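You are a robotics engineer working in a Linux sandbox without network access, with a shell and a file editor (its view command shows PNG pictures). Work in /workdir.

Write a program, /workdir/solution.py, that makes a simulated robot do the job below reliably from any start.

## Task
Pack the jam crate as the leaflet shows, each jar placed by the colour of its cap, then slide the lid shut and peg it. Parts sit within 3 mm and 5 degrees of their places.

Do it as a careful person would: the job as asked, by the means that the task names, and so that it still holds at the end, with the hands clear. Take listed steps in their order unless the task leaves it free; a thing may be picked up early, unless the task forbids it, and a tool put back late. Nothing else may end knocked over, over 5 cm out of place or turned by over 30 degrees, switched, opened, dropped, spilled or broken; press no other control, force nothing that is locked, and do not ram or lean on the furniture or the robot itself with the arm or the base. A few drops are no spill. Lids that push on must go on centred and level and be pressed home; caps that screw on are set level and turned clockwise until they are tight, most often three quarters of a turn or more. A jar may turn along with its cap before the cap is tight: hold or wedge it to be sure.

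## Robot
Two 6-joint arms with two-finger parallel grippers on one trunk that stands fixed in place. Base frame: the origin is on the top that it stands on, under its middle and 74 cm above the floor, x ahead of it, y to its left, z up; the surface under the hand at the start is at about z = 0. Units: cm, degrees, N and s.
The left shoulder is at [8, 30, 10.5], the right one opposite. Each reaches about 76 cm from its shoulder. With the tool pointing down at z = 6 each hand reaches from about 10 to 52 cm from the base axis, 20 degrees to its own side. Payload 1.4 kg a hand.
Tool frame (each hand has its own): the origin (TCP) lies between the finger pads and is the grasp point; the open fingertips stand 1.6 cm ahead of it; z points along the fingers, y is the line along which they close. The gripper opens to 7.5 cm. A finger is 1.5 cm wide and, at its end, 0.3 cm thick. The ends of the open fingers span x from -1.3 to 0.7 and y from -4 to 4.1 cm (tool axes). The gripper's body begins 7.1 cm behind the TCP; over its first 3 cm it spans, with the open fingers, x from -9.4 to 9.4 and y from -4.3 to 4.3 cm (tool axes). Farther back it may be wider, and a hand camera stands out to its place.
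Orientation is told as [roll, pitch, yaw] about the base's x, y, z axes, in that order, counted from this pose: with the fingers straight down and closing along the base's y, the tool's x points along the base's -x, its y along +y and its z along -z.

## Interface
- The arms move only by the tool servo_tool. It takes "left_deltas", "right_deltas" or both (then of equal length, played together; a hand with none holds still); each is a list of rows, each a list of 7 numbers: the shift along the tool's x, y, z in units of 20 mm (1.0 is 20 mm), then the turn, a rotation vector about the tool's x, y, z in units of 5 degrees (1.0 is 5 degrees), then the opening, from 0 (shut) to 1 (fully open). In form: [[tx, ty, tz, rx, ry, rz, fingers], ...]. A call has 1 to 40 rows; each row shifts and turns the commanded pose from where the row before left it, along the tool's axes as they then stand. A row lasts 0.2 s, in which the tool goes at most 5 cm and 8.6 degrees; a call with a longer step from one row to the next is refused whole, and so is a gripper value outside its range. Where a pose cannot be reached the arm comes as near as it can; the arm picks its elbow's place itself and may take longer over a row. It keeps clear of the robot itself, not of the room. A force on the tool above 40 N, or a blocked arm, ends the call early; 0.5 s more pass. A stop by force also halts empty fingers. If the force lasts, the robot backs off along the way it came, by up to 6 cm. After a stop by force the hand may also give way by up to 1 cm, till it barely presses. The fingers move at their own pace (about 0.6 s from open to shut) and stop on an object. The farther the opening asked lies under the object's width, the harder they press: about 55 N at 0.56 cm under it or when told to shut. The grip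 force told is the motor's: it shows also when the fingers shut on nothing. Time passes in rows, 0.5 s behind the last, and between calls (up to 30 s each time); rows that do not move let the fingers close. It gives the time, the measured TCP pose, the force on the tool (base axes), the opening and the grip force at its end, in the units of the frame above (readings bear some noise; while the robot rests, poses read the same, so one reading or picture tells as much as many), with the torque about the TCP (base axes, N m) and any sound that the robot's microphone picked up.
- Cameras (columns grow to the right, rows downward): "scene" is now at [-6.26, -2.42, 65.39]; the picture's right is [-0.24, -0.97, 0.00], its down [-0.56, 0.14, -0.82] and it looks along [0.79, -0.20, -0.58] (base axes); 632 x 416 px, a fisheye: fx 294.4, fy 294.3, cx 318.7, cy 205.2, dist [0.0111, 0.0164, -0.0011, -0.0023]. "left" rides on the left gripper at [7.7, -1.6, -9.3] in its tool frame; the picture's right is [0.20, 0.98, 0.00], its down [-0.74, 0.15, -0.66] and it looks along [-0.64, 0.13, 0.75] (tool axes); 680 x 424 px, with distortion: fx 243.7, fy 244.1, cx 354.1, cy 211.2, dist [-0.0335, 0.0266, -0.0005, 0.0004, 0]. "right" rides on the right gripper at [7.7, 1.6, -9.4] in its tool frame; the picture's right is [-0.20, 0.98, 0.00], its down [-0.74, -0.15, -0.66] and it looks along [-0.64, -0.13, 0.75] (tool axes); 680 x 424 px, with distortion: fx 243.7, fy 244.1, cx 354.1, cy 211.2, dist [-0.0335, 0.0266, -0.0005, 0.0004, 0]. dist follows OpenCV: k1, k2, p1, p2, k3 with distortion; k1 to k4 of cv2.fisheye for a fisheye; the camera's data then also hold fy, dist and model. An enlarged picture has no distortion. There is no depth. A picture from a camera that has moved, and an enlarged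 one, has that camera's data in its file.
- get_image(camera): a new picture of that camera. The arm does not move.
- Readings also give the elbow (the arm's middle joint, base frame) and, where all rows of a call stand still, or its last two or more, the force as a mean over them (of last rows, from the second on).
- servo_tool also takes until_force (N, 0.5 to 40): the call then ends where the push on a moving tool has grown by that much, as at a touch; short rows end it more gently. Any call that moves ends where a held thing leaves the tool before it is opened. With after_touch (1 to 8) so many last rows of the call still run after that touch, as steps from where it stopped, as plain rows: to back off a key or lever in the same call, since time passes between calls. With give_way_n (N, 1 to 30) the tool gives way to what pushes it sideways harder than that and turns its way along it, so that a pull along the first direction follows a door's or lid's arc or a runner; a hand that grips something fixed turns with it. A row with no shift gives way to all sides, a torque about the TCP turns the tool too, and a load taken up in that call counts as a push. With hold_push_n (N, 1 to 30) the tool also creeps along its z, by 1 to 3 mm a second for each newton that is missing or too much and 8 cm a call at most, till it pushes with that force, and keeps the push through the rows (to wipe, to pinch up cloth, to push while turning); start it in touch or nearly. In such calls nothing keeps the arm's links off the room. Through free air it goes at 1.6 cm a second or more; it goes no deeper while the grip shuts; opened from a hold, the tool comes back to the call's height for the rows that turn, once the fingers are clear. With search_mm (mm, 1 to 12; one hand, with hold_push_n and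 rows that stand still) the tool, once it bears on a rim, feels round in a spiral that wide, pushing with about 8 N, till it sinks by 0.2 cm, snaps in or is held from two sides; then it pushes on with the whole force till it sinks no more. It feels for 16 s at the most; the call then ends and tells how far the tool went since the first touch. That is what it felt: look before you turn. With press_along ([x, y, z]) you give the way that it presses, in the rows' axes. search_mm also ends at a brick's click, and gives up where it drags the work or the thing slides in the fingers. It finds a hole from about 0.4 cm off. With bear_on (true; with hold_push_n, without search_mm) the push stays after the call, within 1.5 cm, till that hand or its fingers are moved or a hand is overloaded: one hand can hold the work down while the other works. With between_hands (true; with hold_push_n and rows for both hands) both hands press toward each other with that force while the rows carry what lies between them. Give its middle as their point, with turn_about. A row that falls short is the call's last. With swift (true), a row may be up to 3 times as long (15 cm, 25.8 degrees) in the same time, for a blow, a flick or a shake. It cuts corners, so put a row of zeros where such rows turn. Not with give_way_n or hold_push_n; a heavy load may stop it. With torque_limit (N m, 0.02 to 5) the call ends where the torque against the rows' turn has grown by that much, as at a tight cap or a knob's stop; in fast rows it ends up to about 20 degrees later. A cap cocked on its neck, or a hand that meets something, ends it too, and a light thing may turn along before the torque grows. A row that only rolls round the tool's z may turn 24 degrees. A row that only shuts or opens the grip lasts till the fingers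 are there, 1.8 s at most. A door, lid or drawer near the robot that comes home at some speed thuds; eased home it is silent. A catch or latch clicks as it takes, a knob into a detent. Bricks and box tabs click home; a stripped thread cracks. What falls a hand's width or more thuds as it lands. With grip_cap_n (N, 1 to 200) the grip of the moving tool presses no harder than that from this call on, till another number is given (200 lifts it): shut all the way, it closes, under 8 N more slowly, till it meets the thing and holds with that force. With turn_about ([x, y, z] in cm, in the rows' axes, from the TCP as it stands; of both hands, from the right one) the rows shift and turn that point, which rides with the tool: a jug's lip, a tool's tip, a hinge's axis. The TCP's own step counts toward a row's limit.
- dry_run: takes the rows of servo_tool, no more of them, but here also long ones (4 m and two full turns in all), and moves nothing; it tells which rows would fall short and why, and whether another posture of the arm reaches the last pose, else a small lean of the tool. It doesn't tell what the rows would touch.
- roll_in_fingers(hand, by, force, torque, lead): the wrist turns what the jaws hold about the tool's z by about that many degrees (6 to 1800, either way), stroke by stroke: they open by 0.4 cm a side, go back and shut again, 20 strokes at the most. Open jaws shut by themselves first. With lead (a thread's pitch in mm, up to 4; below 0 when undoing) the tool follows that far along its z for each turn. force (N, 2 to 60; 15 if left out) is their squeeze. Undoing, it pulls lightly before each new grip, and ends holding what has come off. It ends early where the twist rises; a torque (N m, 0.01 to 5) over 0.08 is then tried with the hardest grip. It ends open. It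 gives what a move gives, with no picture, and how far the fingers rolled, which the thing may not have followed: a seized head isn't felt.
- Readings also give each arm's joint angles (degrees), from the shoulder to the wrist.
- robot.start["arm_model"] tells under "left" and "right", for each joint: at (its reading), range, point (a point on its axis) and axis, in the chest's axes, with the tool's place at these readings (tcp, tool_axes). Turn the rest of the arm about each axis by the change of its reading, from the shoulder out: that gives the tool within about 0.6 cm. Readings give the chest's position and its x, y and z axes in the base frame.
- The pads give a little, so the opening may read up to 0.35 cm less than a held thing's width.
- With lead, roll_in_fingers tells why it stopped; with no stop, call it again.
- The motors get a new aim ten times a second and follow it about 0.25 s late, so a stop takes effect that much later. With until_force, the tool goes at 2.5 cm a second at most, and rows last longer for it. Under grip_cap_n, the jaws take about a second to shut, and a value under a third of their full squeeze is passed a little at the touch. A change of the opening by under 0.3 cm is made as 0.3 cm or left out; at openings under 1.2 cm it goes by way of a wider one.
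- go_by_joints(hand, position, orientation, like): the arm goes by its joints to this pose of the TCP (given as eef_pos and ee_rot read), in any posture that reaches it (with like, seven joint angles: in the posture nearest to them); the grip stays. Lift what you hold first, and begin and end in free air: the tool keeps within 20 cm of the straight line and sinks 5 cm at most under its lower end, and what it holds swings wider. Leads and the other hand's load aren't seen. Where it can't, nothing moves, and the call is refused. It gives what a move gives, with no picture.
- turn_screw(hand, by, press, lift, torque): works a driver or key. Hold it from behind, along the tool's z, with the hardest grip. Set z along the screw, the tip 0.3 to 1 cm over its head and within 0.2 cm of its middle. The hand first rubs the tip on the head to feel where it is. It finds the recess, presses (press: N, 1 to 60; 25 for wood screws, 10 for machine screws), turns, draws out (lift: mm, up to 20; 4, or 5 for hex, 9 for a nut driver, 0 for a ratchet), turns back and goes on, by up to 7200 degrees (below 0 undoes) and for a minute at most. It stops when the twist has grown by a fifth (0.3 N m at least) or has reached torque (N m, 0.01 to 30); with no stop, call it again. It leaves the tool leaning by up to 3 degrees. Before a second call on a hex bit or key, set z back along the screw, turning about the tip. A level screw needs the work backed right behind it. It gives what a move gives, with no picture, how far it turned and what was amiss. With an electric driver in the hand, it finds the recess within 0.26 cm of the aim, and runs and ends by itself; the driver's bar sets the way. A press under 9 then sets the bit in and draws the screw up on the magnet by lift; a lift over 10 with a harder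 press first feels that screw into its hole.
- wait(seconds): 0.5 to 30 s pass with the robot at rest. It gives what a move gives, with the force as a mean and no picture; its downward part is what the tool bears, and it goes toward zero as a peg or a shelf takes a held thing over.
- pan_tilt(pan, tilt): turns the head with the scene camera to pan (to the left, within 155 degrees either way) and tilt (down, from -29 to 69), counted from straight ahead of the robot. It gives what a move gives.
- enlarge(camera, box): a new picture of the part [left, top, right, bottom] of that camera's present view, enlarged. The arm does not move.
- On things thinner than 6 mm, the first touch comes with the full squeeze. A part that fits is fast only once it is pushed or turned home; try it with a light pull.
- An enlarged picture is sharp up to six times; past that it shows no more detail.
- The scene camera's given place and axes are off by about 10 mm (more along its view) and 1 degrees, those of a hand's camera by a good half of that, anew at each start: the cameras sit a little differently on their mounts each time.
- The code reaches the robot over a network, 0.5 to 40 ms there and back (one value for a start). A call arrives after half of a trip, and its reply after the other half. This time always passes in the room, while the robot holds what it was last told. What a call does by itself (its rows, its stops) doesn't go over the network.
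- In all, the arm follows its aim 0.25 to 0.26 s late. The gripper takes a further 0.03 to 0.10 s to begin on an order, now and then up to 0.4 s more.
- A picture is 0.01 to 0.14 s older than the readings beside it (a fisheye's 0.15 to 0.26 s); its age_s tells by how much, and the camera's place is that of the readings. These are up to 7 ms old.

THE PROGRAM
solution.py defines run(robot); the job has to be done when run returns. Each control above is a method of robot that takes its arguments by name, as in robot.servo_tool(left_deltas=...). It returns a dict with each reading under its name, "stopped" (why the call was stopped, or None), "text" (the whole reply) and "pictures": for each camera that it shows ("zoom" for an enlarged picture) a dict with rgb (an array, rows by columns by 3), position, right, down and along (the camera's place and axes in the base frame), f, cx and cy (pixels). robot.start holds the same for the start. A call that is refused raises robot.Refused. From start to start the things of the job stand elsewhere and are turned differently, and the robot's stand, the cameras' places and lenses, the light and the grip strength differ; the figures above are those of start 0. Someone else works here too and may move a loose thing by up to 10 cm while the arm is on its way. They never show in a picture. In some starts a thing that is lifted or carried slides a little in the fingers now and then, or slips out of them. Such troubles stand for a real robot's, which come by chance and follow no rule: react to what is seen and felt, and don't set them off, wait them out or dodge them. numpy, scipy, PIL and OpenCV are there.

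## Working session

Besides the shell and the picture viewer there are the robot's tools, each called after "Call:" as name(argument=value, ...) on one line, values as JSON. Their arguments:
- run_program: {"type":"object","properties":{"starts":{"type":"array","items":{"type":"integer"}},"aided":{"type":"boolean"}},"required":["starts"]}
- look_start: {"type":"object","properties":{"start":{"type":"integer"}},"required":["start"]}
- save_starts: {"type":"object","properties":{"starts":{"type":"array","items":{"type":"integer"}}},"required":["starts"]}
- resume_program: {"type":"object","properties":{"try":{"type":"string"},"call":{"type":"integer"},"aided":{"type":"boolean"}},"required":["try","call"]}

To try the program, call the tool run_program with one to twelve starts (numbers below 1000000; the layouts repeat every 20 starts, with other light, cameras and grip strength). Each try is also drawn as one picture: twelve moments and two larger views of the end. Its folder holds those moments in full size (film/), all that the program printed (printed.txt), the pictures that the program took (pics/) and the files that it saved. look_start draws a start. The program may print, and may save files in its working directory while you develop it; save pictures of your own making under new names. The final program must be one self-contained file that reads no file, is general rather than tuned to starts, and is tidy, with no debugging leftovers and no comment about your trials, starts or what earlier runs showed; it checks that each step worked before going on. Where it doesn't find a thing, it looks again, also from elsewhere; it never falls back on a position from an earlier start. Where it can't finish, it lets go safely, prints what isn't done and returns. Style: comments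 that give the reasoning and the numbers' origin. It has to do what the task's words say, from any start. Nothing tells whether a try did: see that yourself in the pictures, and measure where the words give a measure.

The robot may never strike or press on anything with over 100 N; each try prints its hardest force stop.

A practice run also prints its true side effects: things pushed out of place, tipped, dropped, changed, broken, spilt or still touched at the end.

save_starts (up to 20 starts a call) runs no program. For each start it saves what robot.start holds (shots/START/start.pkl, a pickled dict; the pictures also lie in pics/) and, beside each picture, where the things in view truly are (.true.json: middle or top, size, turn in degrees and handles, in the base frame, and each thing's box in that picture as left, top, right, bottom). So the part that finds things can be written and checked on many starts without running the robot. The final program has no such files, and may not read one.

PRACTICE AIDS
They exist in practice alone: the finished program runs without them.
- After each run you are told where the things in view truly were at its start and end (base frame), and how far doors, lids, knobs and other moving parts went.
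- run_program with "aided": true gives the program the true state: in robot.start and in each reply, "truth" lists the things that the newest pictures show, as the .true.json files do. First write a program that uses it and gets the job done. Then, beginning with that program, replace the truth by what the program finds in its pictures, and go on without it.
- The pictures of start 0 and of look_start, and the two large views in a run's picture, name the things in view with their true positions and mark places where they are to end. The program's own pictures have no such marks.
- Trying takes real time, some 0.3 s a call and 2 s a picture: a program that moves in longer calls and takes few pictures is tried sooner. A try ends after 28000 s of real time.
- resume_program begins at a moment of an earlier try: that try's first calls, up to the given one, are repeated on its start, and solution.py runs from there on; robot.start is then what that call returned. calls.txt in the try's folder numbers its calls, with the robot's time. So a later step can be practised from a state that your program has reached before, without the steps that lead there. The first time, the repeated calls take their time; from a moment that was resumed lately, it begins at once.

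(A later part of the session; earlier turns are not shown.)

```bash
cd /workdir && cat src/h_job.py
```

```text
# ---------------------------------------------------------------- the job

# The leaflet's cells, as (cell along the crate from its closed end, side): with the open end
# to the right, red, yellow and purple go into the far row and then green, orange and blue into the near one.
# Each row's middle jar comes last, since the fingers that set an end jar down need its room.
CELLS = {"red": (-1, 1), "purple": (1, 1), "yellow": (0, 1), "green": (-1, -1), "blue": (1, -1), "orange": (0, -1)}

# Sigmas of poses: three shifts, three turns.
UPRIGHT = np.array([1.0, 1.0, 0.03, 0.1, 0.1, 3.0])  # a thing that stands about where it is thought
NUDGED = np.array([0.12, 0.12, 0, 0, 0, 0.6])  # how far rubbing parts may have pushed the crate
IN_HOLDER = [0.15, 0.15, 0.03, 0.5, 0.1, 0.6]  # a part in its holder on the tray
CREPT = [0.03, 0.01, 0.05, 0.15, 0.4, 0.05]  # how a held part may shift between two looks
PLAY = {"divider": [0.12, 0.12, 0.1, 0.5, 0.3, 1.5], "jar": [0.2, 0.2, 0.03, 0.1, 0.1, 0.01],  # a part in its place
        "lid": [0.3, 0.08, 0.05, 0.2, 0.2, 0.3], "peg": [0.06, 0.06, 0.3, 1.0, 1.0, 0.01]}

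WORK_YAW = -90.0  # the crate is packed with its open end toward the parts tray, where the lid has room
TABLE = (8, 50, -42, 48)  # the part of the table that is searched: x from, to, y from, to
CLEAR_Z = 10.2  # carried things pass at this height, over the crate's rim and the jars


class Lost(Trouble):
    """A thing is not where it was believed to be."""


def grip_pose(x, tip_z, lean, heading=180.0):
    """The tool in a thing's frame, with the middle of its fingertips at x and tip_z."""
    return tool_pose((x, 0, tip_z), heading, lean) @ pose((-0.15, 0, -1.6))


class Part(Thing):
    """A thing to be fitted: by which arm, how it is gripped and where it belongs in the crate."""

    def __init__(self, belief, name, shape, arm, grip, width, opening, place, holder=None):
        super().__init__(belief, name, shape)
        self.arm, self.grip, self.width, self.opening, self.release = arm, grip, width, opening, opening
        self.place, self.holder = place, holder
        self.fitted, self.source, self.resets = False, None, 0
        self.round, self.kind = bool(shape.drums), name.split()[-1]
        self.weight = {"jar": 1.0, "lid": 0.25}.get(self.kind, 0.0)
        self.radius = float(np.abs(shape.corners[:, :2]).max())
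        # A part slides downward and turns about the pads; it turns less if it hangs right under them.
        self.pivot = carry(grip, (0, 0, 1.0))
        self.slide = [0.08, 0.02, 0.5, 0.4, 2.0 if self.round else 5.0, 0.1]

    @property
    def waiting(self):
        return not self.fitted and self.arm.held is not self

    @property
    def gripped(self):
        """Whether the shut fingers stand at the part's width; their pads give by about 1 mm."""
        return abs(self.arm.gap - self.width + 0.1) < 0.09 + 0.08 * self.width


class Jar(Part):
    """A jar is held by its cap, since its cell leaves no room for fingers beside the glass."""

    def __init__(self, belief, colour, arms):
        super().__init__(belief, f"{colour} jar", jar_shape(), arms[0], grip_pose(0, JAR_TALL - 1.1, 0), 2 * CAP_RADIUS,
                         None, None)
        self.colour, self.arms = colour, arms
        self.plan_grip(inside=False)

    def plan_grip(self, inside):
        """Upright fingers across the cell's diagonal, their flaring sides toward the crate's middle, fit
        beside walls and neighbours. Coming from the tray, the left hand reaches over the rim like that only at the
        closed end; farther on it has to lean, and closes along the crate.

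        A jar may slide by a centimetre while it is carried, so the grip is deep; but the glass's shoulder
        and the dividers' tops are 1.6 under the cap's top, and a leaning fingertip dips by 0.2 more.
        """
        along, side = CELLS[self.colour]
        if inside or along < 0:
            depth, lean, heading = 1.1 if inside else 1.45, 0, side * (-135 if along > 0 else -45)
        else:
            depth, lean, heading = 1.25, 20, 90
        self.arm = self.arms[inside and along > 0]
        self.grip = grip_pose(0, JAR_TALL - depth, lean, 0)
        self.opening = self.width + (0.65 if inside else 1.6)
        self.place = flat(along * CELL_X, side * CELL_Y, FLOOR, heading)
        # Round a middle jar leaning fingers open till their backs, 0.45 thick, have its neighbours in their places.
        self.release = 2 * (CELL_X - CAP_RADIUS - 0.45) if lean and not along else self.width + 0.35


class Job:
    def __init__(self, robot):
        self.robot = robot
        belief = self.belief = Belief()
        self.head = Head(robot, belief)
        self.right, self.left = right, left = Arm(robot, belief, "right"), Arm(robot, belief, "left")
        self.crate = Thing(belief, "crate", crate_shape())
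        self.parts_tray = Thing(belief, "parts tray", tray_shape(14, 13.5, 2.2), 8)
        self.jar_tray = Thing(belief, "jar tray", tray_shape(9, 13.5, 1.6), 8)
        self.long = Part(belief, "long divider", divider_shape(9, (-NOTCH_X, NOTCH_X), 2.6, DIVIDER_TALL), right,
                         grip_pose(0, DIVIDER_TALL - 2.0, 15), DIVIDER_THICK, 2.4,
                         flat(0, 0, FLOOR), flat(0, 10.5, TRAY_FLOOR))
        # A short divider is gripped off its middle, where the long one will cross it.
        self.shorts = [Part(belief, f"{n} short divider", divider_shape(5.95, (0,), 0, 2.6), right,
                            grip_pose(2.1, DIVIDER_TALL - 1.8, 20), DIVIDER_THICK, 2.0,
                            flat(side * NOTCH_X, 0, FLOOR, -90), flat(side * 6.8, 5.0, TRAY_FLOOR))
                       for n, side in (("first", -1), ("second", 1))]
        self.jars = [Jar(belief, colour, (left, right)) for colour in CELLS]
        self.lid = Part(belief, "lid", lid_shape(), right, grip_pose(1.8, LID_THICK + 0.45, 15), 1.56, 4.0,
                        flat(CRATE_X - LID_X, 0, SILL + 0.02), flat(-2.2, -5.5, 1.8))
        self.peg = Part(belief, "peg", peg_shape(), right, grip_pose(0, PEG_TALL - 1.25, 15), 2 * HEAD_RADIUS, 4.0,
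                        flat(PEG_X, 0, SILL + LID_THICK - HEAD_FOOT), flat(10.8, -6.0, TRAY_FLOOR))
        self.kit = [self.long, *self.shorts, self.lid, self.peg]
        self.steps = [[self.long, *self.shorts], self.jars, [self.lid], [self.peg]]
        self.parts = sum(self.steps, [])
        self.things = [self.crate, self.parts_tray, self.jar_tray, *self.parts]
        self.working = None
        # The open fingers show how each camera sits on its mount.
        for arm in (right, left):
            arm.fingers.shape = finger_shape(arm.gap)
            fit = self.fit(arm.fingers, arm.camera, Picture(robot.start["pictures"][arm.side]))
            if fit.share > 0.6:
                fit.accept()

    # ------------------------------------------------------------ looking

    def screens(self, camera, thing):
        """All that may stand between a camera and a thing."""
        screens = [(t.shape, t.seen_from(camera), 0.03) for t in self.things if t is not thing and t.known]
        for arm in (self.right, self.left):
            hand = arm.fingers.seen_from(camera)
            if thing is not arm.fingers:
                screens.append((finger_shape(arm.gap), hand, 0.1))
            if camera is not arm.camera:
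                screens.append((arm.limbs(), hand, 0.0))
        return screens

    def fit(self, thing, camera, picture, leeway=(0,) * 6):
        return Fit(thing, camera, picture, self.screens(camera, thing), leeway)

    def match(self, thing, camera, picture):
        """Correct the belief by how a thing shows in a picture: True if seen, False if missing, None if unclear.

        Clutter alone gives a share of about 0.5, the thing itself 0.7 to 1. That a thing has moved is
        believed only where nothing else can pass for it: in the fingers, or if it is the crate.
        """
        fit = self.fit(thing, camera, picture)
        if fit.count < 12:
            return None
        if fit.share < 0.9 or fit.oddness > 15:
            if thing.parent is camera.parent or thing is self.crate and fit.count > 150:
                moved = self.fit(thing, camera, picture, 6 * NUDGED if thing is self.crate else thing.slide)
                if moved.count > 0.7 * fit.count and moved.merit > max(fit.merit + 0.05, 0.7):
                    fit = moved
        if fit.share < (0.74 if thing is self.crate else 0.65):
            return False if fit.count > 60 else None
        if fit.oddness > 40:
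            return None
        fit.accept()
        return True

    def see(self, arm, *needed, aids=()):
        """Take a picture with a hand's camera; aids are further things that help to place that camera."""
        picture = arm.look()
        for thing in aids:
            self.match(thing, arm.camera, picture)
        for thing in needed:
            if not self.match(thing, arm.camera, picture):
                raise Lost(f"the {thing.name} is not where it should be")
        return picture

    def close_up(self, eye, *things, margin=1.5):
        corners = np.vstack([carry(thing.pose(), thing.shape.corners) for thing in things])[:, :2]
        centre = (corners.min(0) + corners.max(0)) / 2
        return eye.look(centre, margin + max(np.linalg.norm(corners - centre, axis=1).max(), 5))

    def oversee(self, *things):
        """A second view from the head, which sees lengths that the hand's camera sees end-on."""
        picture = self.close_up(self.head, *things)
        return [self.cap_fits(thing, self.head.camera, picture) and self.match(thing, self.head.camera, picture)
                for thing in things]

    def cap_fits(self, thing, camera, picture):
        """Whether the place where a jar's cap should show has that cap's colour; other things always pass."""
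        if thing not in self.jars:
            return True
        pixels = picture.pixels(carry(thing.seen_from(camera), CAP_DISC))
        return bool(picture.sample(pixels[None], coloured(picture, thing.colour)).mean() > 0.4)

    def park(self, arm):
        goal = arm.eased(tool_pose((25, 39 if arm is self.left else -39, 17), 0, 10))
        if length((goal - arm.pose())[:3, 3]) > 3:
            arm.swing(goal)

    # ------------------------------------------------------------ searching

    def survey(self):
        """With both hands out of the way, make sure where the crate and all loose parts are."""
        self.park(self.right)
        self.park(self.left)
        self.working = None
        self.seek(self.crate, self.find_crate)
        kit, jars = ([part for part in parts if part.waiting] for parts in (self.kit, self.jars))
        if kit:
            self.seek(self.parts_tray, self.find_parts_tray)
        for part in kit:
            self.seek(part, self.find_in_crate, self.find_in_holder, self.find_lid)
        # The jars are sought before their tray, since they hide much of its rim.
        for jar in jars:
            self.seek(jar, self.find_in_crate, self.find_jar)
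        if not self.jar_tray.known:
            self.seek(self.jar_tray, self.find_jar_tray)
        for jar in jars:
            if jar.parent is None:
                on_tray = all(np.abs(jar.seen_from(self.jar_tray)[:2, 3]) < self.jar_tray.shape.corners.max(0)[:2])
                jar.assume(None, lambda T: [T[2, 3] - TRAY_FLOOR * on_tray], [0.05])

    def seek(self, thing, *finders):
        """If a thing is not where it was last seen, search from the head, then from each hand in two directions."""
        if thing.known and self.oversee(thing)[0]:
            return
        for arm, heading in (None, 0), (self.right, 10), (self.left, -10), (self.right, 65), (self.left, -65):
            if arm is None or arm.held is None:
                thing.rest = None
                eye = self.head if arm is None else self.peer(arm, heading)
                found = any(finder(thing, eye) for finder in finders)
                if arm is not None:
                    self.park(arm)
                if found:
                    return
        thing.rest = None
        raise Lost(f"the {thing.name} is not to be seen")

    def peer(self, arm, heading):
        """Use a hand's camera as a lookout; the large things that are known tell where it stands."""
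        arm.opening = 1.0
        arm.swing(arm.eased(flat(*arm.chain.foot, 0, heading) @ tool_pose((18, 0, 19), 0, 10)))
        eye = Lookout(self.robot, arm.side, arm.camera)
        for thing in (self.crate, self.lid):
            if thing.known:
                self.match(thing, eye.camera, eye.overview())
        return eye

    def choose(self, thing, eye, picture, parent, poses, sigmas):
        """Put a thing at that one of some poses from which it fits a picture best."""
        def merit(T):
            thing.put(parent, T, sigmas)
            fit = self.fit(thing, eye.camera, picture)
            return fit.merit * (fit.count > 30)
        thing.put(parent, max(poses, key=merit), sigmas)

    def locate(self, thing, eye, picture, least=0.7):
        """Like match, for a thing whose place was only guessed; so the picture says nothing of the camera's."""
        fit = self.fit(thing, eye.camera, picture)
        if fit.count < 30 or fit.share < least:
            thing.rest = None
            return False
        thing.loosen([30, 30, 0, 0, 0, 0 if thing.shape.drums else 60])
        fit.accept()
        return True

    def find(self, thing, eye, area, sigmas=UPRIGHT, height=0.0, least=0.7):
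        """Search an area for a thing that stands flat, then make sure in a close picture which way round it is."""
        overview = eye.overview()
        poses = sweep(overview, eye.camera.pose(), thing.shape, [flat(0, 0, height, yaw) for yaw in range(0, 360, 5)], area, 4)
        if not poses:
            return False
        self.choose(thing, eye, overview, None, poses, sigmas)
        picture = self.close_up(eye, thing, margin=3)
        self.choose(thing, eye, picture, None, [thing.rest, thing.rest @ flat(0, 0, 0, 180)], sigmas)
        return self.locate(thing, eye, picture, least)

    def find_crate(self, crate, eye):
        """It is usually between the trays."""
        return any(self.find(crate, eye, area, least=0.75) for area in ((14, 46, -16, 20), TABLE))

    def find_parts_tray(self, tray, eye):
        """It is sought together with the parts that stand in its holders, first on the right."""
        rim, untouched = tray.shape, [part for part in self.kit if part.source is None]
        for part in untouched:
            part.rest = None
        tray.shape = joined([(rim, np.eye(4))] + [(part.shape, part.holder) for part in untouched])
        try:
            found = any(self.find(tray, eye, area, least=0.6) for area in ((20, 44, -40, -10), TABLE))
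        finally:
            tray.shape = rim
        for part in untouched:
            part.put(tray, part.holder, IN_HOLDER)
        return found

    def find_jar_tray(self, tray, eye):
        x, y = np.median([jar.pose()[:2, 3] for jar in self.jars], axis=0)
        return self.find(tray, eye, (x - 6, x + 6, y - 6, y + 6), least=0.6)

    def find_in_crate(self, part, eye):
        """A part that the hand has had may be in its place; the lid may be anywhere along its grooves."""
        if part.source is None:
            return False
        shifts = range(18) if part is self.lid else [0]
        picture = self.close_up(eye, self.crate, margin=1.5 + max(shifts) / 2)
        self.choose(part, eye, picture, self.crate, [flat(x, 0) @ part.place for x in shifts], PLAY[part.kind])
        return (self.cap_fits(part, eye.camera, picture) and self.fit(part, eye.camera, picture).share > 0.75
                and self.match(part, eye.camera, picture))

    def find_in_holder(self, part, eye):
        part.put(self.parts_tray, part.holder, IN_HOLDER)
        return self.match(part, eye.camera, self.close_up(eye, part))

    def find_lid(self, part, eye):
        """A lid that lies about, perhaps on the edge of something, can still be taken by its handle."""
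        return part is self.lid and self.find(part, eye, TABLE, [1, 1, 0.8, 4, 4, 3], 1.0, 0.75)

    def find_jar(self, jar, eye):
        """Find a jar anywhere on the table by its outline and its cap's colour."""
        overview = eye.overview()
        paint = coloured(overview, jar.colour), CAP_DISC
        for T in sweep(overview, eye.camera.pose(), jar.shape, [flat(0, 0, TRAY_FLOOR / 2)], TABLE, 3, paint):
            jar.put(None, T, [0.8, 0.8, TRAY_FLOOR / 2, 0.1, 0.1, 0.01])
            picture = self.close_up(eye, jar, margin=4)
            if self.cap_fits(jar, eye.camera, picture) and self.locate(jar, eye, picture):
                return True
        return False

    # ------------------------------------------------------------ bringing the crate round

    def work_place(self):
        """Where the crate can turn freely between the trays, near enough for both hands."""
        def free(point):
            gaps = [length(point) - 5.5]
            for thing in self.things:
                if thing is not self.crate and thing.parent is None and thing.known:
                    local = carry(inverse(thing.pose()), (*point, 0))[:2]
                    gaps.append(length(np.maximum(np.abs(local) - np.abs(thing.shape.corners[:, :2]).max(0), 0)))
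            return min(gaps) - np.hypot(CRATE_X, CRATE_Y)
        points = [np.array([x, y]) for x in np.arange(22, 27, 0.5) for y in np.arange(-5, 9, 0.25)]
        return max(points, key=lambda point: min(free(point), 1.2) - 0.12 * length(point - (23, 2.5)))

    def drag_plan(self, place):
        """The arm, the grip on a wall and the crate's poses that bring it farthest toward its work pose."""
        start = self.crate.pose()
        yaw, spin = yaw_of(start), wrap(WORK_YAW - yaw_of(start))
        wall_y, wall_x = (CRATE_Y + INNER_Y) / 2, (CRATE_X + INNER_X) / 2
        walls = [flat(0, wall_y), flat(0, -wall_y), flat(-wall_x, 0, 0, 90)]
        depth = 1.2 if any(jar.fitted for jar in self.jars) else 2.6  # the fingers stay over the caps
        for share in (1, 0.6, 0.3, 0):
            steps = int(np.ceil(abs(share * spin) / 20))
            poses = [flat(*start[:2, 3], 0, yaw), flat(*place, 0, yaw)]
            poses += [flat(*place, 0, yaw + share * spin * (k + 1) / steps) for k in range(steps)]
            plans = []
            for arm in [arm for arm in (self.right, self.left) if arm.held is None]:
                for wall in walls:
                    for heading in (0, 180):
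                        grip = wall @ grip_pose(0, RIM - depth, 12, heading)
                        tools = [pose((0, 0, 4)) @ poses[0] @ grip] + [T @ grip for T in poses] + [pose((0, 0, 4)) @ poses[-1] @ grip]
                        plans.append((arm.room(*tools), arm, grip, poses))
            best = max(plans, key=lambda plan: plan[0])
            if best[0] > 4:
                return best[1:]
        raise Trouble("no grip on the crate is in reach")

    def bring_crate(self):
        """Drag the crate to its work pose by one wall. Once packing has begun it may stand twice as far off."""
        slack = 2 if self.long.fitted else 1
        for _ in range(4):
            place = self.work_place()
            now = self.crate.pose()
            if length(now[:2, 3] - place) < 1.5 * slack and abs(wrap(yaw_of(now) - WORK_YAW)) < 4 * slack:
                return
            arm, grip, poses = self.drag_plan(place)
            self.view_crate(arm)
            arm.set_gap(3.2)
            arm.swing(arm.eased(pose((0, 0, 7)) @ self.crate.pose() @ grip))
            self.see(arm, self.crate)
            arm.go(arm.eased(pose((0, 0, 3.8)) @ self.crate.pose() @ grip))
            self.see(arm, self.crate)
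            arm.go(self.crate.pose() @ grip, pace=1.0)
            arm.set_gap(0)
            if not 0.6 < arm.gap < 1.7:
                raise Lost("the fingers missed the crate's wall")
            self.crate.hang_on(arm)
            arm.go(*[T @ grip for T in poses[1:]], pace=1.2, learn=False)
            self.set_crate_down()
            arm.set_gap(3.2)
            arm.go(arm.eased(pose((0, 0, 4)) @ arm.pose()), arm.eased(pose((0, 0, 7)) @ arm.pose()))
            self.see(arm, self.crate)
            self.park(arm)
        raise Trouble("the crate does not come round")

    def set_crate_down(self):
        now = self.crate.pose()
        self.crate.put(None, flat(*now[:2, 3], 0, yaw_of(now)), UPRIGHT * [0.5, 0.5, 1, 1, 1, 1])

    def view_crate(self, arm):
        """Look at the whole crate from the arm's own side."""
        centre = self.crate.pose()[:3, 3]
        heading = arm.chain.bearing(centre)
        arm.opening = 1.0
        arm.swing(arm.eased(flat(*centre[:2], 0, heading) @ tool_pose((-7, 0, 18), 0, 15)))
        # Had the crate been moved, the hand's picture alone would pass that off as an error of the arm.
        if self.oversee(self.crate) == [False]:
            raise Lost("the crate is not where it should be")
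        self.see(arm, self.crate)
```

```bash
cd /workdir && cat src/i_steps.py; cat debug.py; cat build.sh
```

```text
    # ------------------------------------------------------------ picking up

    def aids_for(self, part):
        """Large things near a part, which tell where the camera is before the part itself is sought."""
        if part in self.jars:
            return [jar for jar in self.jars if jar is not part and not jar.fitted]
        return [other for other in (self.lid,) if other is not part and not other.fitted]

    def approach(self, part, T):
        """The tool's poses for a part at T: a first look from 8 cm, a second just over it, and the grip.

        A divider is hard to tell from other lines when it is seen on edge, so the first look is from its side.
        """
        arm, grip = part.arm, T @ part.grip
        aside = 4.5 * np.sign(T[:2, 1] @ (arm.chain.foot - T[:2, 3])) * T[:3, 1] * (part.kind == "divider")
        return [arm.eased(pose(aside + [0, 0, 8.5]) @ grip), arm.eased(pose((0, 0, 3.0)) @ grip), grip]

    def lifted(self, part, T, tool):
        """The tool's pose that has a part, now at T, high enough to be carried."""
        rise = pose((0, 0, CLEAR_Z - T[2, 3]))
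        return part.arm.eased(rise @ tool, (rise @ T)[:3, 3], part.radius)

    def choose_grip(self, part):
        """Turn a symmetrical part's frame so that its grip lies best in reach."""
        def merit(spin):
            T = part.pose() @ flat(0, 0, 0, spin)
            try:
                first, second, grip = self.approach(part, T)
                lean = length(turn_of(inverse(grip) @ self.lifted(part, T, grip)))
                return min(part.arm.room(grip, second), 15) - lean / 2 - abs(spin) / 100
            except Trouble:
                return -180
        spins = (0,) if part is self.lid else (0, 180) if part.kind == "divider" else range(-160, 181, 20)
        part.respin(max(spins, key=merit))

    def grasp(self, part):
        inside = self.entered(part)
        if part in self.jars:
            part.plan_grip(inside)
        self.change_to(part.arm)
        arm = part.arm
        if inside:
            part.respin(-self.offset(part)[5] * part.round)
        else:
            self.choose_grip(part)
        arm.opening = part.opening / FULL_GAP
        arm.swing(self.approach(part, part.pose())[0])
        picture = self.see(arm, part, aids=[self.crate] if inside else self.aids_for(part))
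        if not self.cap_fits(part, arm.camera, picture):
            part.rest = None
            raise Lost(f"the jar under the hand is not the {part.name}")
        arm.go(self.approach(part, part.pose())[1])
        self.see(arm, part, aids=[self.crate] * inside)
        arm.go(part.pose() @ part.grip, pace=0.8)
        arm.settle(part.pose() @ part.grip, 0.15)
        self.see(arm, part)
        arm.set_gap(0)
        if not part.gripped:
            raise Lost(f"the fingers missed the {part.name}")
        # The shut fingers centre a part and lay it flat against their pads.
        arm.held, part.source = part, part.pose()
        part.hang_on(arm)
        part.loosen([0.04, 0.3, 0.04, 2.0, 0.4, 0.01 if part.round else 2.0])
        part.assume(arm, lambda T: (carry(T, part.pivot)[1], T[1, 2], 0 if part.round else T[1, 0]), (0.04, 0.01, 0.006))

    def check_grip(self, part):
        if not part.gripped:
            raise Lost(f"the {part.name} has slipped out of the fingers")

    def lift(self, part):
        arm = part.arm
        free = pose((0, 0, 2.6)) @ arm.pose()
        arm.go(free, pace=0.6, learn=False, load=part.weight)
        self.check_grip(part)
        # The soft arm stays well behind if more than the part hangs on it.
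        if length((free - arm.pose())[:3, 3]) > 0.8:
            self.put_back(part)
            raise Lost(f"the {part.name} does not come free")
        arm.go(self.lifted(part, part.pose(), arm.pose()))
        self.see(arm, part)
        if part in self.jars and (inverse(part.seen_from(arm)) - part.grip)[2, 3] > 0.35:
            self.put_back(part)
            raise Lost(f"the {part.name} has slid in the fingers and has to be gripped anew")

    def put_back(self, part):
        """Set a held part down where it was taken from."""
        arm = part.arm
        tool = part.source @ inverse(part.seen_from(arm))
        if length((tool - arm.pose())[:2, 3]) > 3:
            arm.swing(self.lifted(part, part.source, tool), pace=2.2)
        arm.go(pose((0, 0, 2.6)) @ tool, tool, pace=0.6, learn=False)
        arm.follow([arm.angles] * 3, load=0.0)
        arm.set_gap(part.opening)
        arm.held, part.parent, part.rest = None, None, None
        self.withdraw(arm)

    # ------------------------------------------------------------ putting in

    def tool_for(self, part, offset):
        """The tool's pose that has the held part at its place, moved by offset (six numbers, the crate's axes)."""
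        T = pose(part.place[:3, 3] + offset[:3], turn(offset[3:]) @ part.place[:3, :3])
        return self.crate.pose() @ T @ inverse(part.seen_from(part.arm))

    def offset(self, part):
        """How far a part is from its place: a shift and a turn in the crate's axes."""
        T = part.seen_from(self.crate)
        return np.r_[T[:3, 3] - part.place[:3, 3], turn_of(T[:3, :3] @ part.place[:3, :3].T)]

    def entered(self, part):
        """Whether a part is all but in its place, or the lid's nose in the grooves."""
        offset = self.offset(part)
        return bool(length(offset[1:3]) < 1 and (self.lid_depth() > 1.1 if part is self.lid else abs(offset[0]) < 1))

    def misfit(self, part):
        """How far a part is off its place, as a share of the 3 mm and 5 degrees that are allowed."""
        offset = self.offset(part)
        return max(length(offset[:3]) / 0.3, length(offset[3:5 if part.round else 6]) / 5)

    def hover(self, part, offset):
        T = self.tool_for(part, np.array(offset, float))
        return part.arm.eased(T, (T @ part.seen_from(part.arm))[:3, 3], part.radius)

    def bring(self, part):
        """Carry a part over its place, or the lid in front of its grooves."""
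        offset = self.lid_offset(-2.0, rise=2.0) if part is self.lid else (0, 0, CLEAR_Z - part.place[2, 3], 0, 0, 0)
        part.arm.swing(self.hover(part, offset), pace=2.2)
        self.look_at(part)

    def look_at(self, part):
        """Measure a held part against the crate from the hand and from the head; each hides some from one of them.

        The part may have crept in the fingers since the last look.
        """
        arm = part.arm
        self.check_grip(part)
        part.loosen(CREPT)
        near = self.match(self.crate, arm.camera, self.see(arm, part))
        # The gripper hides the small parts from the head.
        far = self.oversee(self.crate, *[part] * (part in (self.long, self.lid)))[0]
        if near is False or far is False or not (near or far):
            raise Lost("the crate is not where it should be")

    def line_up(self, part, goal, tolerance):
        """Hold a part at an offset from its place, till it looks to be within tolerance of it."""
        arm = part.arm
        arm.go(self.hover(part, goal), pace=0.6, load=part.weight)
        self.look_at(part)
        arm.settle(self.hover(part, goal), tolerance, part.radius)

    def height(self, part):
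        """How far the highest corner of a part's foot is over its place."""
        corners = part.shape.corners
        foot = corners[corners[:, 2] < corners[:, 2].min() + 0.01]
        return float((carry(part.seen_from(self.crate), foot) - carry(part.place, foot))[:, 2].max())

    def sink(self, part, edge, aside, sway):
        """Lower a part past an edge that lies this far over its place. Tells whether it got past.

        The arm is a spring of under 1 N per mm, so aiming 6 mm beyond the edge presses with about 5 N.
        If the part catches, it is rubbed about on the edge with half of that.
        """
        arm = part.arm
        goal = np.array(aside, float) + [0, 0, edge - 0.6, 0, 0, 0]
        for size in (0, 0.7, 1.0, 1.3):
            if size:
                phases = np.linspace(0, 2 * np.pi, 31)[1:]
                rubs = [goal + [0, 0, 0.25, 0, 0, 0] + size * np.array([sway[0] * np.sin(2 * a), sway[1] * np.sin(3 * a),
                                                                       0, 0, 0, sway[2] * np.sin(a)]) for a in phases]
                arm.follow(arm.path_to([self.tool_for(part, rub) for rub in rubs]))
            arm.go(self.tool_for(part, goal), pace=0.3, learn=False)
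            if self.height(part) < edge - 0.3:
                return True
        return False

    def enter(self, part, edge, tolerance, aside=(0,) * 6, sway=(0.25, 0.25, 0)):
        """Get a part past an edge; where it stays caught, lift it off, measure again and retry."""
        for _ in range(5):
            self.line_up(part, np.array(aside, float) + [0, 0, edge + 0.45, 0, 0, 0], tolerance)
            entered = self.sink(part, edge, aside, sway)
            self.crate.loosen(NUDGED)
            if entered:
                return
        raise Trouble(f"the {part.name} does not go in")

    def seat(self, part):
        """Set a part down on its place with a light push. A jar has room to land aside, and then is set down
        again with that allowed for."""
        arm, aside = part.arm, np.zeros(6)
        for attempt in range(3):
            if attempt:
                aside[:2] -= 0.7 * self.offset(part)[:2]
                arm.go(self.tool_for(part, aside + [0, 0, 0.6, 0, 0, 0]), pace=0.5, learn=False)
            for push in (0.15, 1.0):
                arm.go(self.tool_for(part, aside - [0, 0, push, 0, 0, 0]), pace=0.5, learn=False)
                if self.offset(part)[2] < 0.4:
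                    break
            else:
                raise Trouble(f"the {part.name} does not go down")
            if part not in self.jars:
                break
            self.look_at(part)
            if length(self.offset(part)[:2]) < 0.14:
                break
        arm.follow([arm.angles] * 3, load=0.0)

    def let_go(self, part):
        arm = part.arm
        arm.set_gap(part.release)
        arm.held = None
        part.put(self.crate, part.place, PLAY[part.kind])
        self.crate.loosen(NUDGED)
        self.withdraw(arm)
        self.see(arm, self.crate, part)
        part.fitted = True

    def withdraw(self, arm):
        """Take an empty hand straight up, out of whatever it is in."""
        arm.go(pose((0, 0, 2.5)) @ arm.pose(), pace=0.8, learn=False, load=0.0)
        arm.go(arm.eased(pose((0, 0, 16 - arm.pose()[2, 3])) @ arm.pose()))

    def start_divider(self, part):
        # Square to the walls a divider has 1 mm of play; turned askew it passes the rim with 4 mm.
        skew = 16 if part is self.long else 20
        skew = max(skew, -skew, key=lambda angle: part.arm.room(self.hover(part, (0, 0, RIM, 0, 0, angle))))
        self.enter(part, RIM - FLOOR, 0.2, (0, 0, 0, 0, 0, skew))
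        edge = GUIDE_TOP - FLOOR if part is self.long else DIVIDER_TALL
        part.arm.go(self.hover(part, (0, 0, edge + 0.7, 0, 0, skew)), pace=0.5, learn=False)
        if part is self.long:
            self.enter(part, edge, 0.08, sway=(0, 0.25, 1.3))
        else:
            self.enter(part, edge, 0.15, sway=(0.25, 0, 0))
            part.arm.go(self.hover(part, (0, 0, DIVIDER_TALL / 2, 0, 0, 0)), pace=0.5, learn=False)

    def start_jar(self, jar):
        """Past the rim it keeps 2.5 mm more from the walls than in its cell."""
        self.enter(jar, RIM - FLOOR, 0.2, (*-0.25 * np.sign(jar.place[:2, 3].round()), 0, 0, 0, 0))
        self.enter(jar, DIVIDER_TALL, 0.15)

    def start_peg(self, peg):
        """At its stop the lid's hole lies 1.5 mm short of the sill's; once in it, the peg draws the lid into line."""
        self.lid.loosen([0.2, 0, 0, 0, 0, 0])
        self.see(peg.arm, aids=[self.crate, self.lid])
        self.enter(peg, HEAD_FOOT, 0.06, (self.offset(self.lid)[0], 0, 0, 0, 0, 0))
        if not self.sink(peg, HEAD_FOOT - LID_THICK, (0,) * 6, (0.25, 0.2, 0)):
            raise Trouble("the peg does not find the sill's hole")

    # ------------------------------------------------------------ closing

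    def lid_offset(self, depth, aside=0.0, rise=0.0, dip=0.0):
        """The lid's offset when its nose is this deep in the crate and dips by an angle."""
        return np.array([2 * LID_X - depth, aside, rise + LID_X * np.sin(np.radians(dip)), 0, -dip, 0])

    def lid_depth(self):
        return 2 * LID_X - self.offset(self.lid)[0]

    def try_grooves(self, lid):
        """Get the nose into the grooves, which leave it 1 mm of play up and down. Tells whether it is in.

        It comes a little high, touches the lips and slides down them onto the sill; failing that it is rubbed about.
        """
        arm = lid.arm
        self.line_up(lid, self.lid_offset(-0.7, 0, 0.15, 1.0), 0.08)
        way = [self.lid_offset(0.3, 0, 0.15, 1.0), self.lid_offset(0.5, 0, -0.1, 1.0), self.lid_offset(0.7, 0, 0, 1.0)]
        arm.go(*[self.tool_for(lid, goal) for goal in way], pace=0.1, learn=False)
        for size in (0.25, 0.35, 0.45):
            if self.lid_depth() > 0.45:
                break
            rubs = [self.lid_offset(0.55, 0.6 * size * np.sin(3 * a), size * np.sin(2 * a), 1.0)
                    for a in np.linspace(0, 2 * np.pi, 37)[1:]]
            arm.follow(arm.path_to([self.tool_for(lid, rub) for rub in rubs + way[-1:]]))
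        if self.lid_depth() > 0.45:
            arm.go(self.tool_for(lid, self.lid_offset(1.8, 0, 0, 0.5)), pace=0.3, learn=False)
        self.crate.loosen(NUDGED)
        self.look_at(lid)
        return self.lid_depth() > 1.1

    def start_lid(self, lid):
        if not any(self.try_grooves(lid) for _ in range(6)):
            raise Trouble("the lid does not enter its grooves")

    def slide_shut(self, lid):
        """Push the lid along in stages, each aimed anew, and at last 4 mm beyond its stop: that is about 4 N."""
        for depth in (6, 12, 18.5, 2 * LID_X + 0.4):
            if depth > self.lid_depth():
                lid.arm.go(self.tool_for(lid, self.lid_offset(depth)), pace=0.6, learn=False, load=0.0)
                self.crate.loosen(NUDGED)
                self.look_at(lid)
        if self.lid_depth() < 2 * LID_X - 0.5:
            raise Trouble("the lid sticks")



# ---- development aids
import pickle, time as _time, os as _os
np.set_printoptions(precision=2, suppress=True, linewidth=200)
LOGF = open('log.txt', 'w')
def log(*a): print(*a, file=LOGF, flush=True)
class Spy:
    last_truth = None
    def __init__(s, robot): s._r, s.n, s.start, s.Refused, s.truth, s.replies, s.t = robot, 0, robot.start, robot.Refused, {}, [], 0
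    def __getattr__(s, name):
        def call(**kw):
            r = getattr(s._r, name)(**kw); s.n += 1; s.t = r.get('time', s.t)
            if r.get('stopped'): log(s.n, 'STOPPED', r['stopped'])
            extra = [l for l in r['text'].split('\n') if any(w in l for w in ('sound', 'heard', 'thud', 'click', 'out of reach', 'microphone'))]
            if extra: log(s.n, 'TEXT', extra)
            if 'pictures' in r and r['pictures']: s.last_truth = r.get('truth')
            s.replies.append((name, {k: v for k, v in r.items() if k != 'pictures'}))
            return r
        return call
NAMES = {'crate': 'jam crate', 'red jar': 'strawberry', 'yellow jar': 'quince', 'purple jar': 'plum', 'green jar': 'gooseberry', 'orange jar': 'apricot', 'blue jar': 'blueberry', 'lid': 'sliding lid', 'peg': 'lid peg', 'long divider': 'long div', 'first short divider': 'short div', 'second short divider': 'short div'}
def true_of(thing):
    tr = getattr(SPY, 'last_truth', None)
    if isinstance(tr, dict): tr = tr.get('things')
    c = [t for t in (tr or []) if NAMES.get(thing.name, '?') in t['name'] and 'leaflet' not in t['name']]
    mid = carry(thing.pose(), (thing.shape.corners.min(0) + thing.shape.corners.max(0)) / 2)
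    return min(c, key=lambda t: length(np.array(t['centre']) - mid), default=None), mid
_Fit_init, _Fit_accept = Fit.__init__, Fit.accept
DRAWN = {}
def _init(self, thing, camera, picture, screens, leeway=(0,) * 6):
    t = _time.time(); _Fit_init(self, thing, camera, picture, screens, leeway)
    log(f'{SPY.n:4d} fit {thing.name:16s} share {self.share:.2f} n {self.count:3d} odd {self.oddness:5.1f} shift', self.shift, 'LOOSE' if np.any(leeway) else '', f'{_time.time() - t:.1f}s')
    self._pic, self._screens = picture, screens
def _accept(self):
    _Fit_accept(self); p = self._pic
    if np.any(self.leeway): log(SPY.n, 'MOVED', self.thing.name, self.shift)
    if not hasattr(p, 'drawn'): p.drawn = cv2.resize(p.rgb[:, :, ::-1].copy(), None, fx=1.5, fy=1.5, interpolation=cv2.INTER_CUBIC); p.number = SPY.n
    P, _, _ = self.thing.shape.samples(p, self.pose, 4, self._screens)
    for u in (p.pixels(carry(self.pose, P)) + .5) * 1.5 - .5: cv2.circle(p.drawn, (int(round(u[0])), int(round(u[1]))), 1, (255, 255, 0), -1)
    cv2.imwrite(f'ov_{p.number:03d}.jpg', p.drawn)
    t, mid = true_of(self.thing)
    if t is not None and JOB:
        c, _ = true_of(JOB[0].crate); rel = ''
        if c is not None and self.thing is not JOB[0].crate and JOB[0].crate.rest is not None:
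            mine = carry(inverse(JOB[0].crate.pose()), mid); C = flat(*c['centre'][:2], 0, c['yaw'])
            rel = f"in crate {mine} true {carry(inverse(C), t['centre'])} yaw {t.get('yaw')} tilt {t.get('tilt')}"
        log('         ok: world err', mid - t['centre'], f"yaw err {wrap(yaw_of(self.thing.pose()) - (t.get('yaw') or 0), 180):.1f}", rel)
Fit.__init__, Fit.accept = _init, _accept
JOB = []
def probe(j, tag, *parts):
    c, _ = true_of(j.crate); C = flat(*c['centre'][:2], 0, c['yaw']); out = []
    for p in parts:
        t, mid = true_of(p)
        if t: out.append(f"| {p.name[:3]} {(carry(inverse(C), t['centre']) - carry(p.place, (p.shape.corners.min(0) + p.shape.corners.max(0)) / 2))[:2 if 'jar' in p.name else 3]}" + (f" yaw {wrap(t['yaw'] - c['yaw'] - 90, 180)}" if 'short' in p.name else ''))
    log(SPY.n, 'PROBE', tag, 'crate', c['centre'][:2], c['yaw'], *out)
def frames_of(j):
    d = {t.name: t for t in j.things}; d.update(mount=j.head.mount, zoom=j.head.camera)
    for a in (j.left, j.right): d.update({a.side: a, a.side + 'cam': a.camera, a.side + 'fing': a.fingers})
    return d
def checkpoint(j):
    d = frames_of(j); names = {id(f): n for n, f in d.items()}; st = dict(x=j.belief.x, spread=j.belief.spread, wide=j.head.wide.__dict__, n=SPY.n, frames={})
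    for n, f in d.items():
        if isinstance(f, Arm): st['frames'][n] = dict({k: v for k, v in f.__dict__.items() if k in 'load lag lag_spread angles opening aim aim_known reading gap force'.split()}, held=f.held and f.held.name)
        else: st['frames'][n] = dict({k: v for k, v in f.__dict__.items() if k in 'own rest fitted source resets grip place opening release'.split()}, parent=names.get(id(f.parent)), **({'arm': f.arm.side} if isinstance(f, Part) else {}))
    st['working'], st['steps'] = j.working and j.working.side, len(j.steps)
    pickle.dump(st, open(f'ck_{SPY.n:03d}.pkl', 'wb'))
def restore(robot, folder, n):
    robot.start = pickle.load(open(f'{folder}/start.pkl', 'rb')); pickle.dump(robot.start, open('start.pkl', 'wb'))
    class Stub:
        start = robot.start
        pan_tilt = wait = lambda s, **k: None
        def get_image(s, camera): return s.start
    j = Job(Stub()); j.robot = j.head.robot = j.left.robot = j.right.robot = robot; st = pickle.load(open(f'{folder}/ck_{n:03d}.pkl', 'rb')); d = frames_of(j); robot.n = n
    j.belief.x, j.belief.spread = st['x'], st['spread']; j.head.wide = Picture.__new__(Picture); j.head.wide.__dict__.update(st['wide'])
    for k, v in st['frames'].items():
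        d[k].__dict__.update({a: d.get(b) if a in ('parent', 'held', 'arm') else b for a, b in v.items()})
    j.working, j.steps = d.get(st.get('working')), j.steps[4 - st.get('steps', 4):]
    return j
def _trace(cls, name):
    f = getattr(cls, name)
    def g(self, *a, **k):
        log(f'{SPY.n:4d} t={SPY.t:.0f} >', name, *[getattr(x, 'name', getattr(x, 'side', x if np.isscalar(x) else '')) for x in a])
        if name.startswith(('fit_part', 'bring', 'recover', 'inspect')): checkpoint(self)
        r = f(self, *a, **k)
        if name in ('sink', 'seat', 'line_up'): log('       ', name, r, 'offset', self.offset(a[0]), f'height {self.height(a[0]):.2f}')
        if name == 'inspect':
            log(SPY.n, 'INSPECT', *[f'| {p.name[:3]} {self.offset(p)[:2]} {self.misfit(p):.2f}' for p in a[0]])
            if SPY.last_truth: probe(self, 'true', *a[0])
        return r
    setattr(cls, name, g)
for _n in 'survey seek peer bring_crate view_crate fit_part grasp lift bring line_up try_grooves slide_shut inspect recover give_up sink seat let_go'.split():
    if hasattr(Job, _n): _trace(Job, _n)
_go = Arm.go
def _g(self, *poses, **k):
    _go(self, *poses, **k); T = self.pose(); W = poses[-1]
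    log(f'{SPY.n:4d} go {self.side}', W[:3, 3], 'miss', T[:3, 3] - W[:3, 3], turn_of(T @ inverse(W)), 'F', self.force, 'gap', self.gap)
Arm.go = _g
LAGS = []; _ll = Arm.learn_lag
def _l(self, lags, causes, travel):
    LAGS.append((self.side, self.held and self.held.name, lags, causes, travel, self.chain.levers(self.angles, (0, 0, 3.5)))); _ll(self, lags, causes, travel)
Arm.learn_lag = _l
_Job_init = Job.__init__
def _ji(self, robot): _Job_init(self, robot); JOB.append(self)
Job.__init__ = _ji
_print = print
def print(*a, **k):
    if 'file' not in k: _print(SPY.n, *a); log(SPY.n, 'PRINT', *a)
    else: _print(*a, **k)
_cs = Job.cap_fits
def _c(self, jar, camera, picture):
    if jar in self.jars: log(SPY.n, 'cap', jar.name, round(float(picture.sample(picture.pixels(carry(jar.seen_from(camera), CAP_DISC))[None], coloured(picture, jar.colour)).mean()), 2))
    return _cs(self, jar, camera, picture)
Job.cap_fits = _c
_run = run
def run(robot):
    global SPY
    SPY = Spy(robot); t = _time.time(); pickle.dump(robot.start, open('start.pkl', 'wb'))
    try: _run(SPY)
    finally:
        log('real time', round(_time.time() - t)); pickle.dump(SPY.replies, open('replies.pkl', 'wb')); pickle.dump(LAGS, open('lags.pkl', 'wb'))
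#!/bin/bash
cd /workdir; if [ "$1" = final ]; then cat src/*.py > solution.py; else cat src/*.py debug.py > solution.py; fi
```

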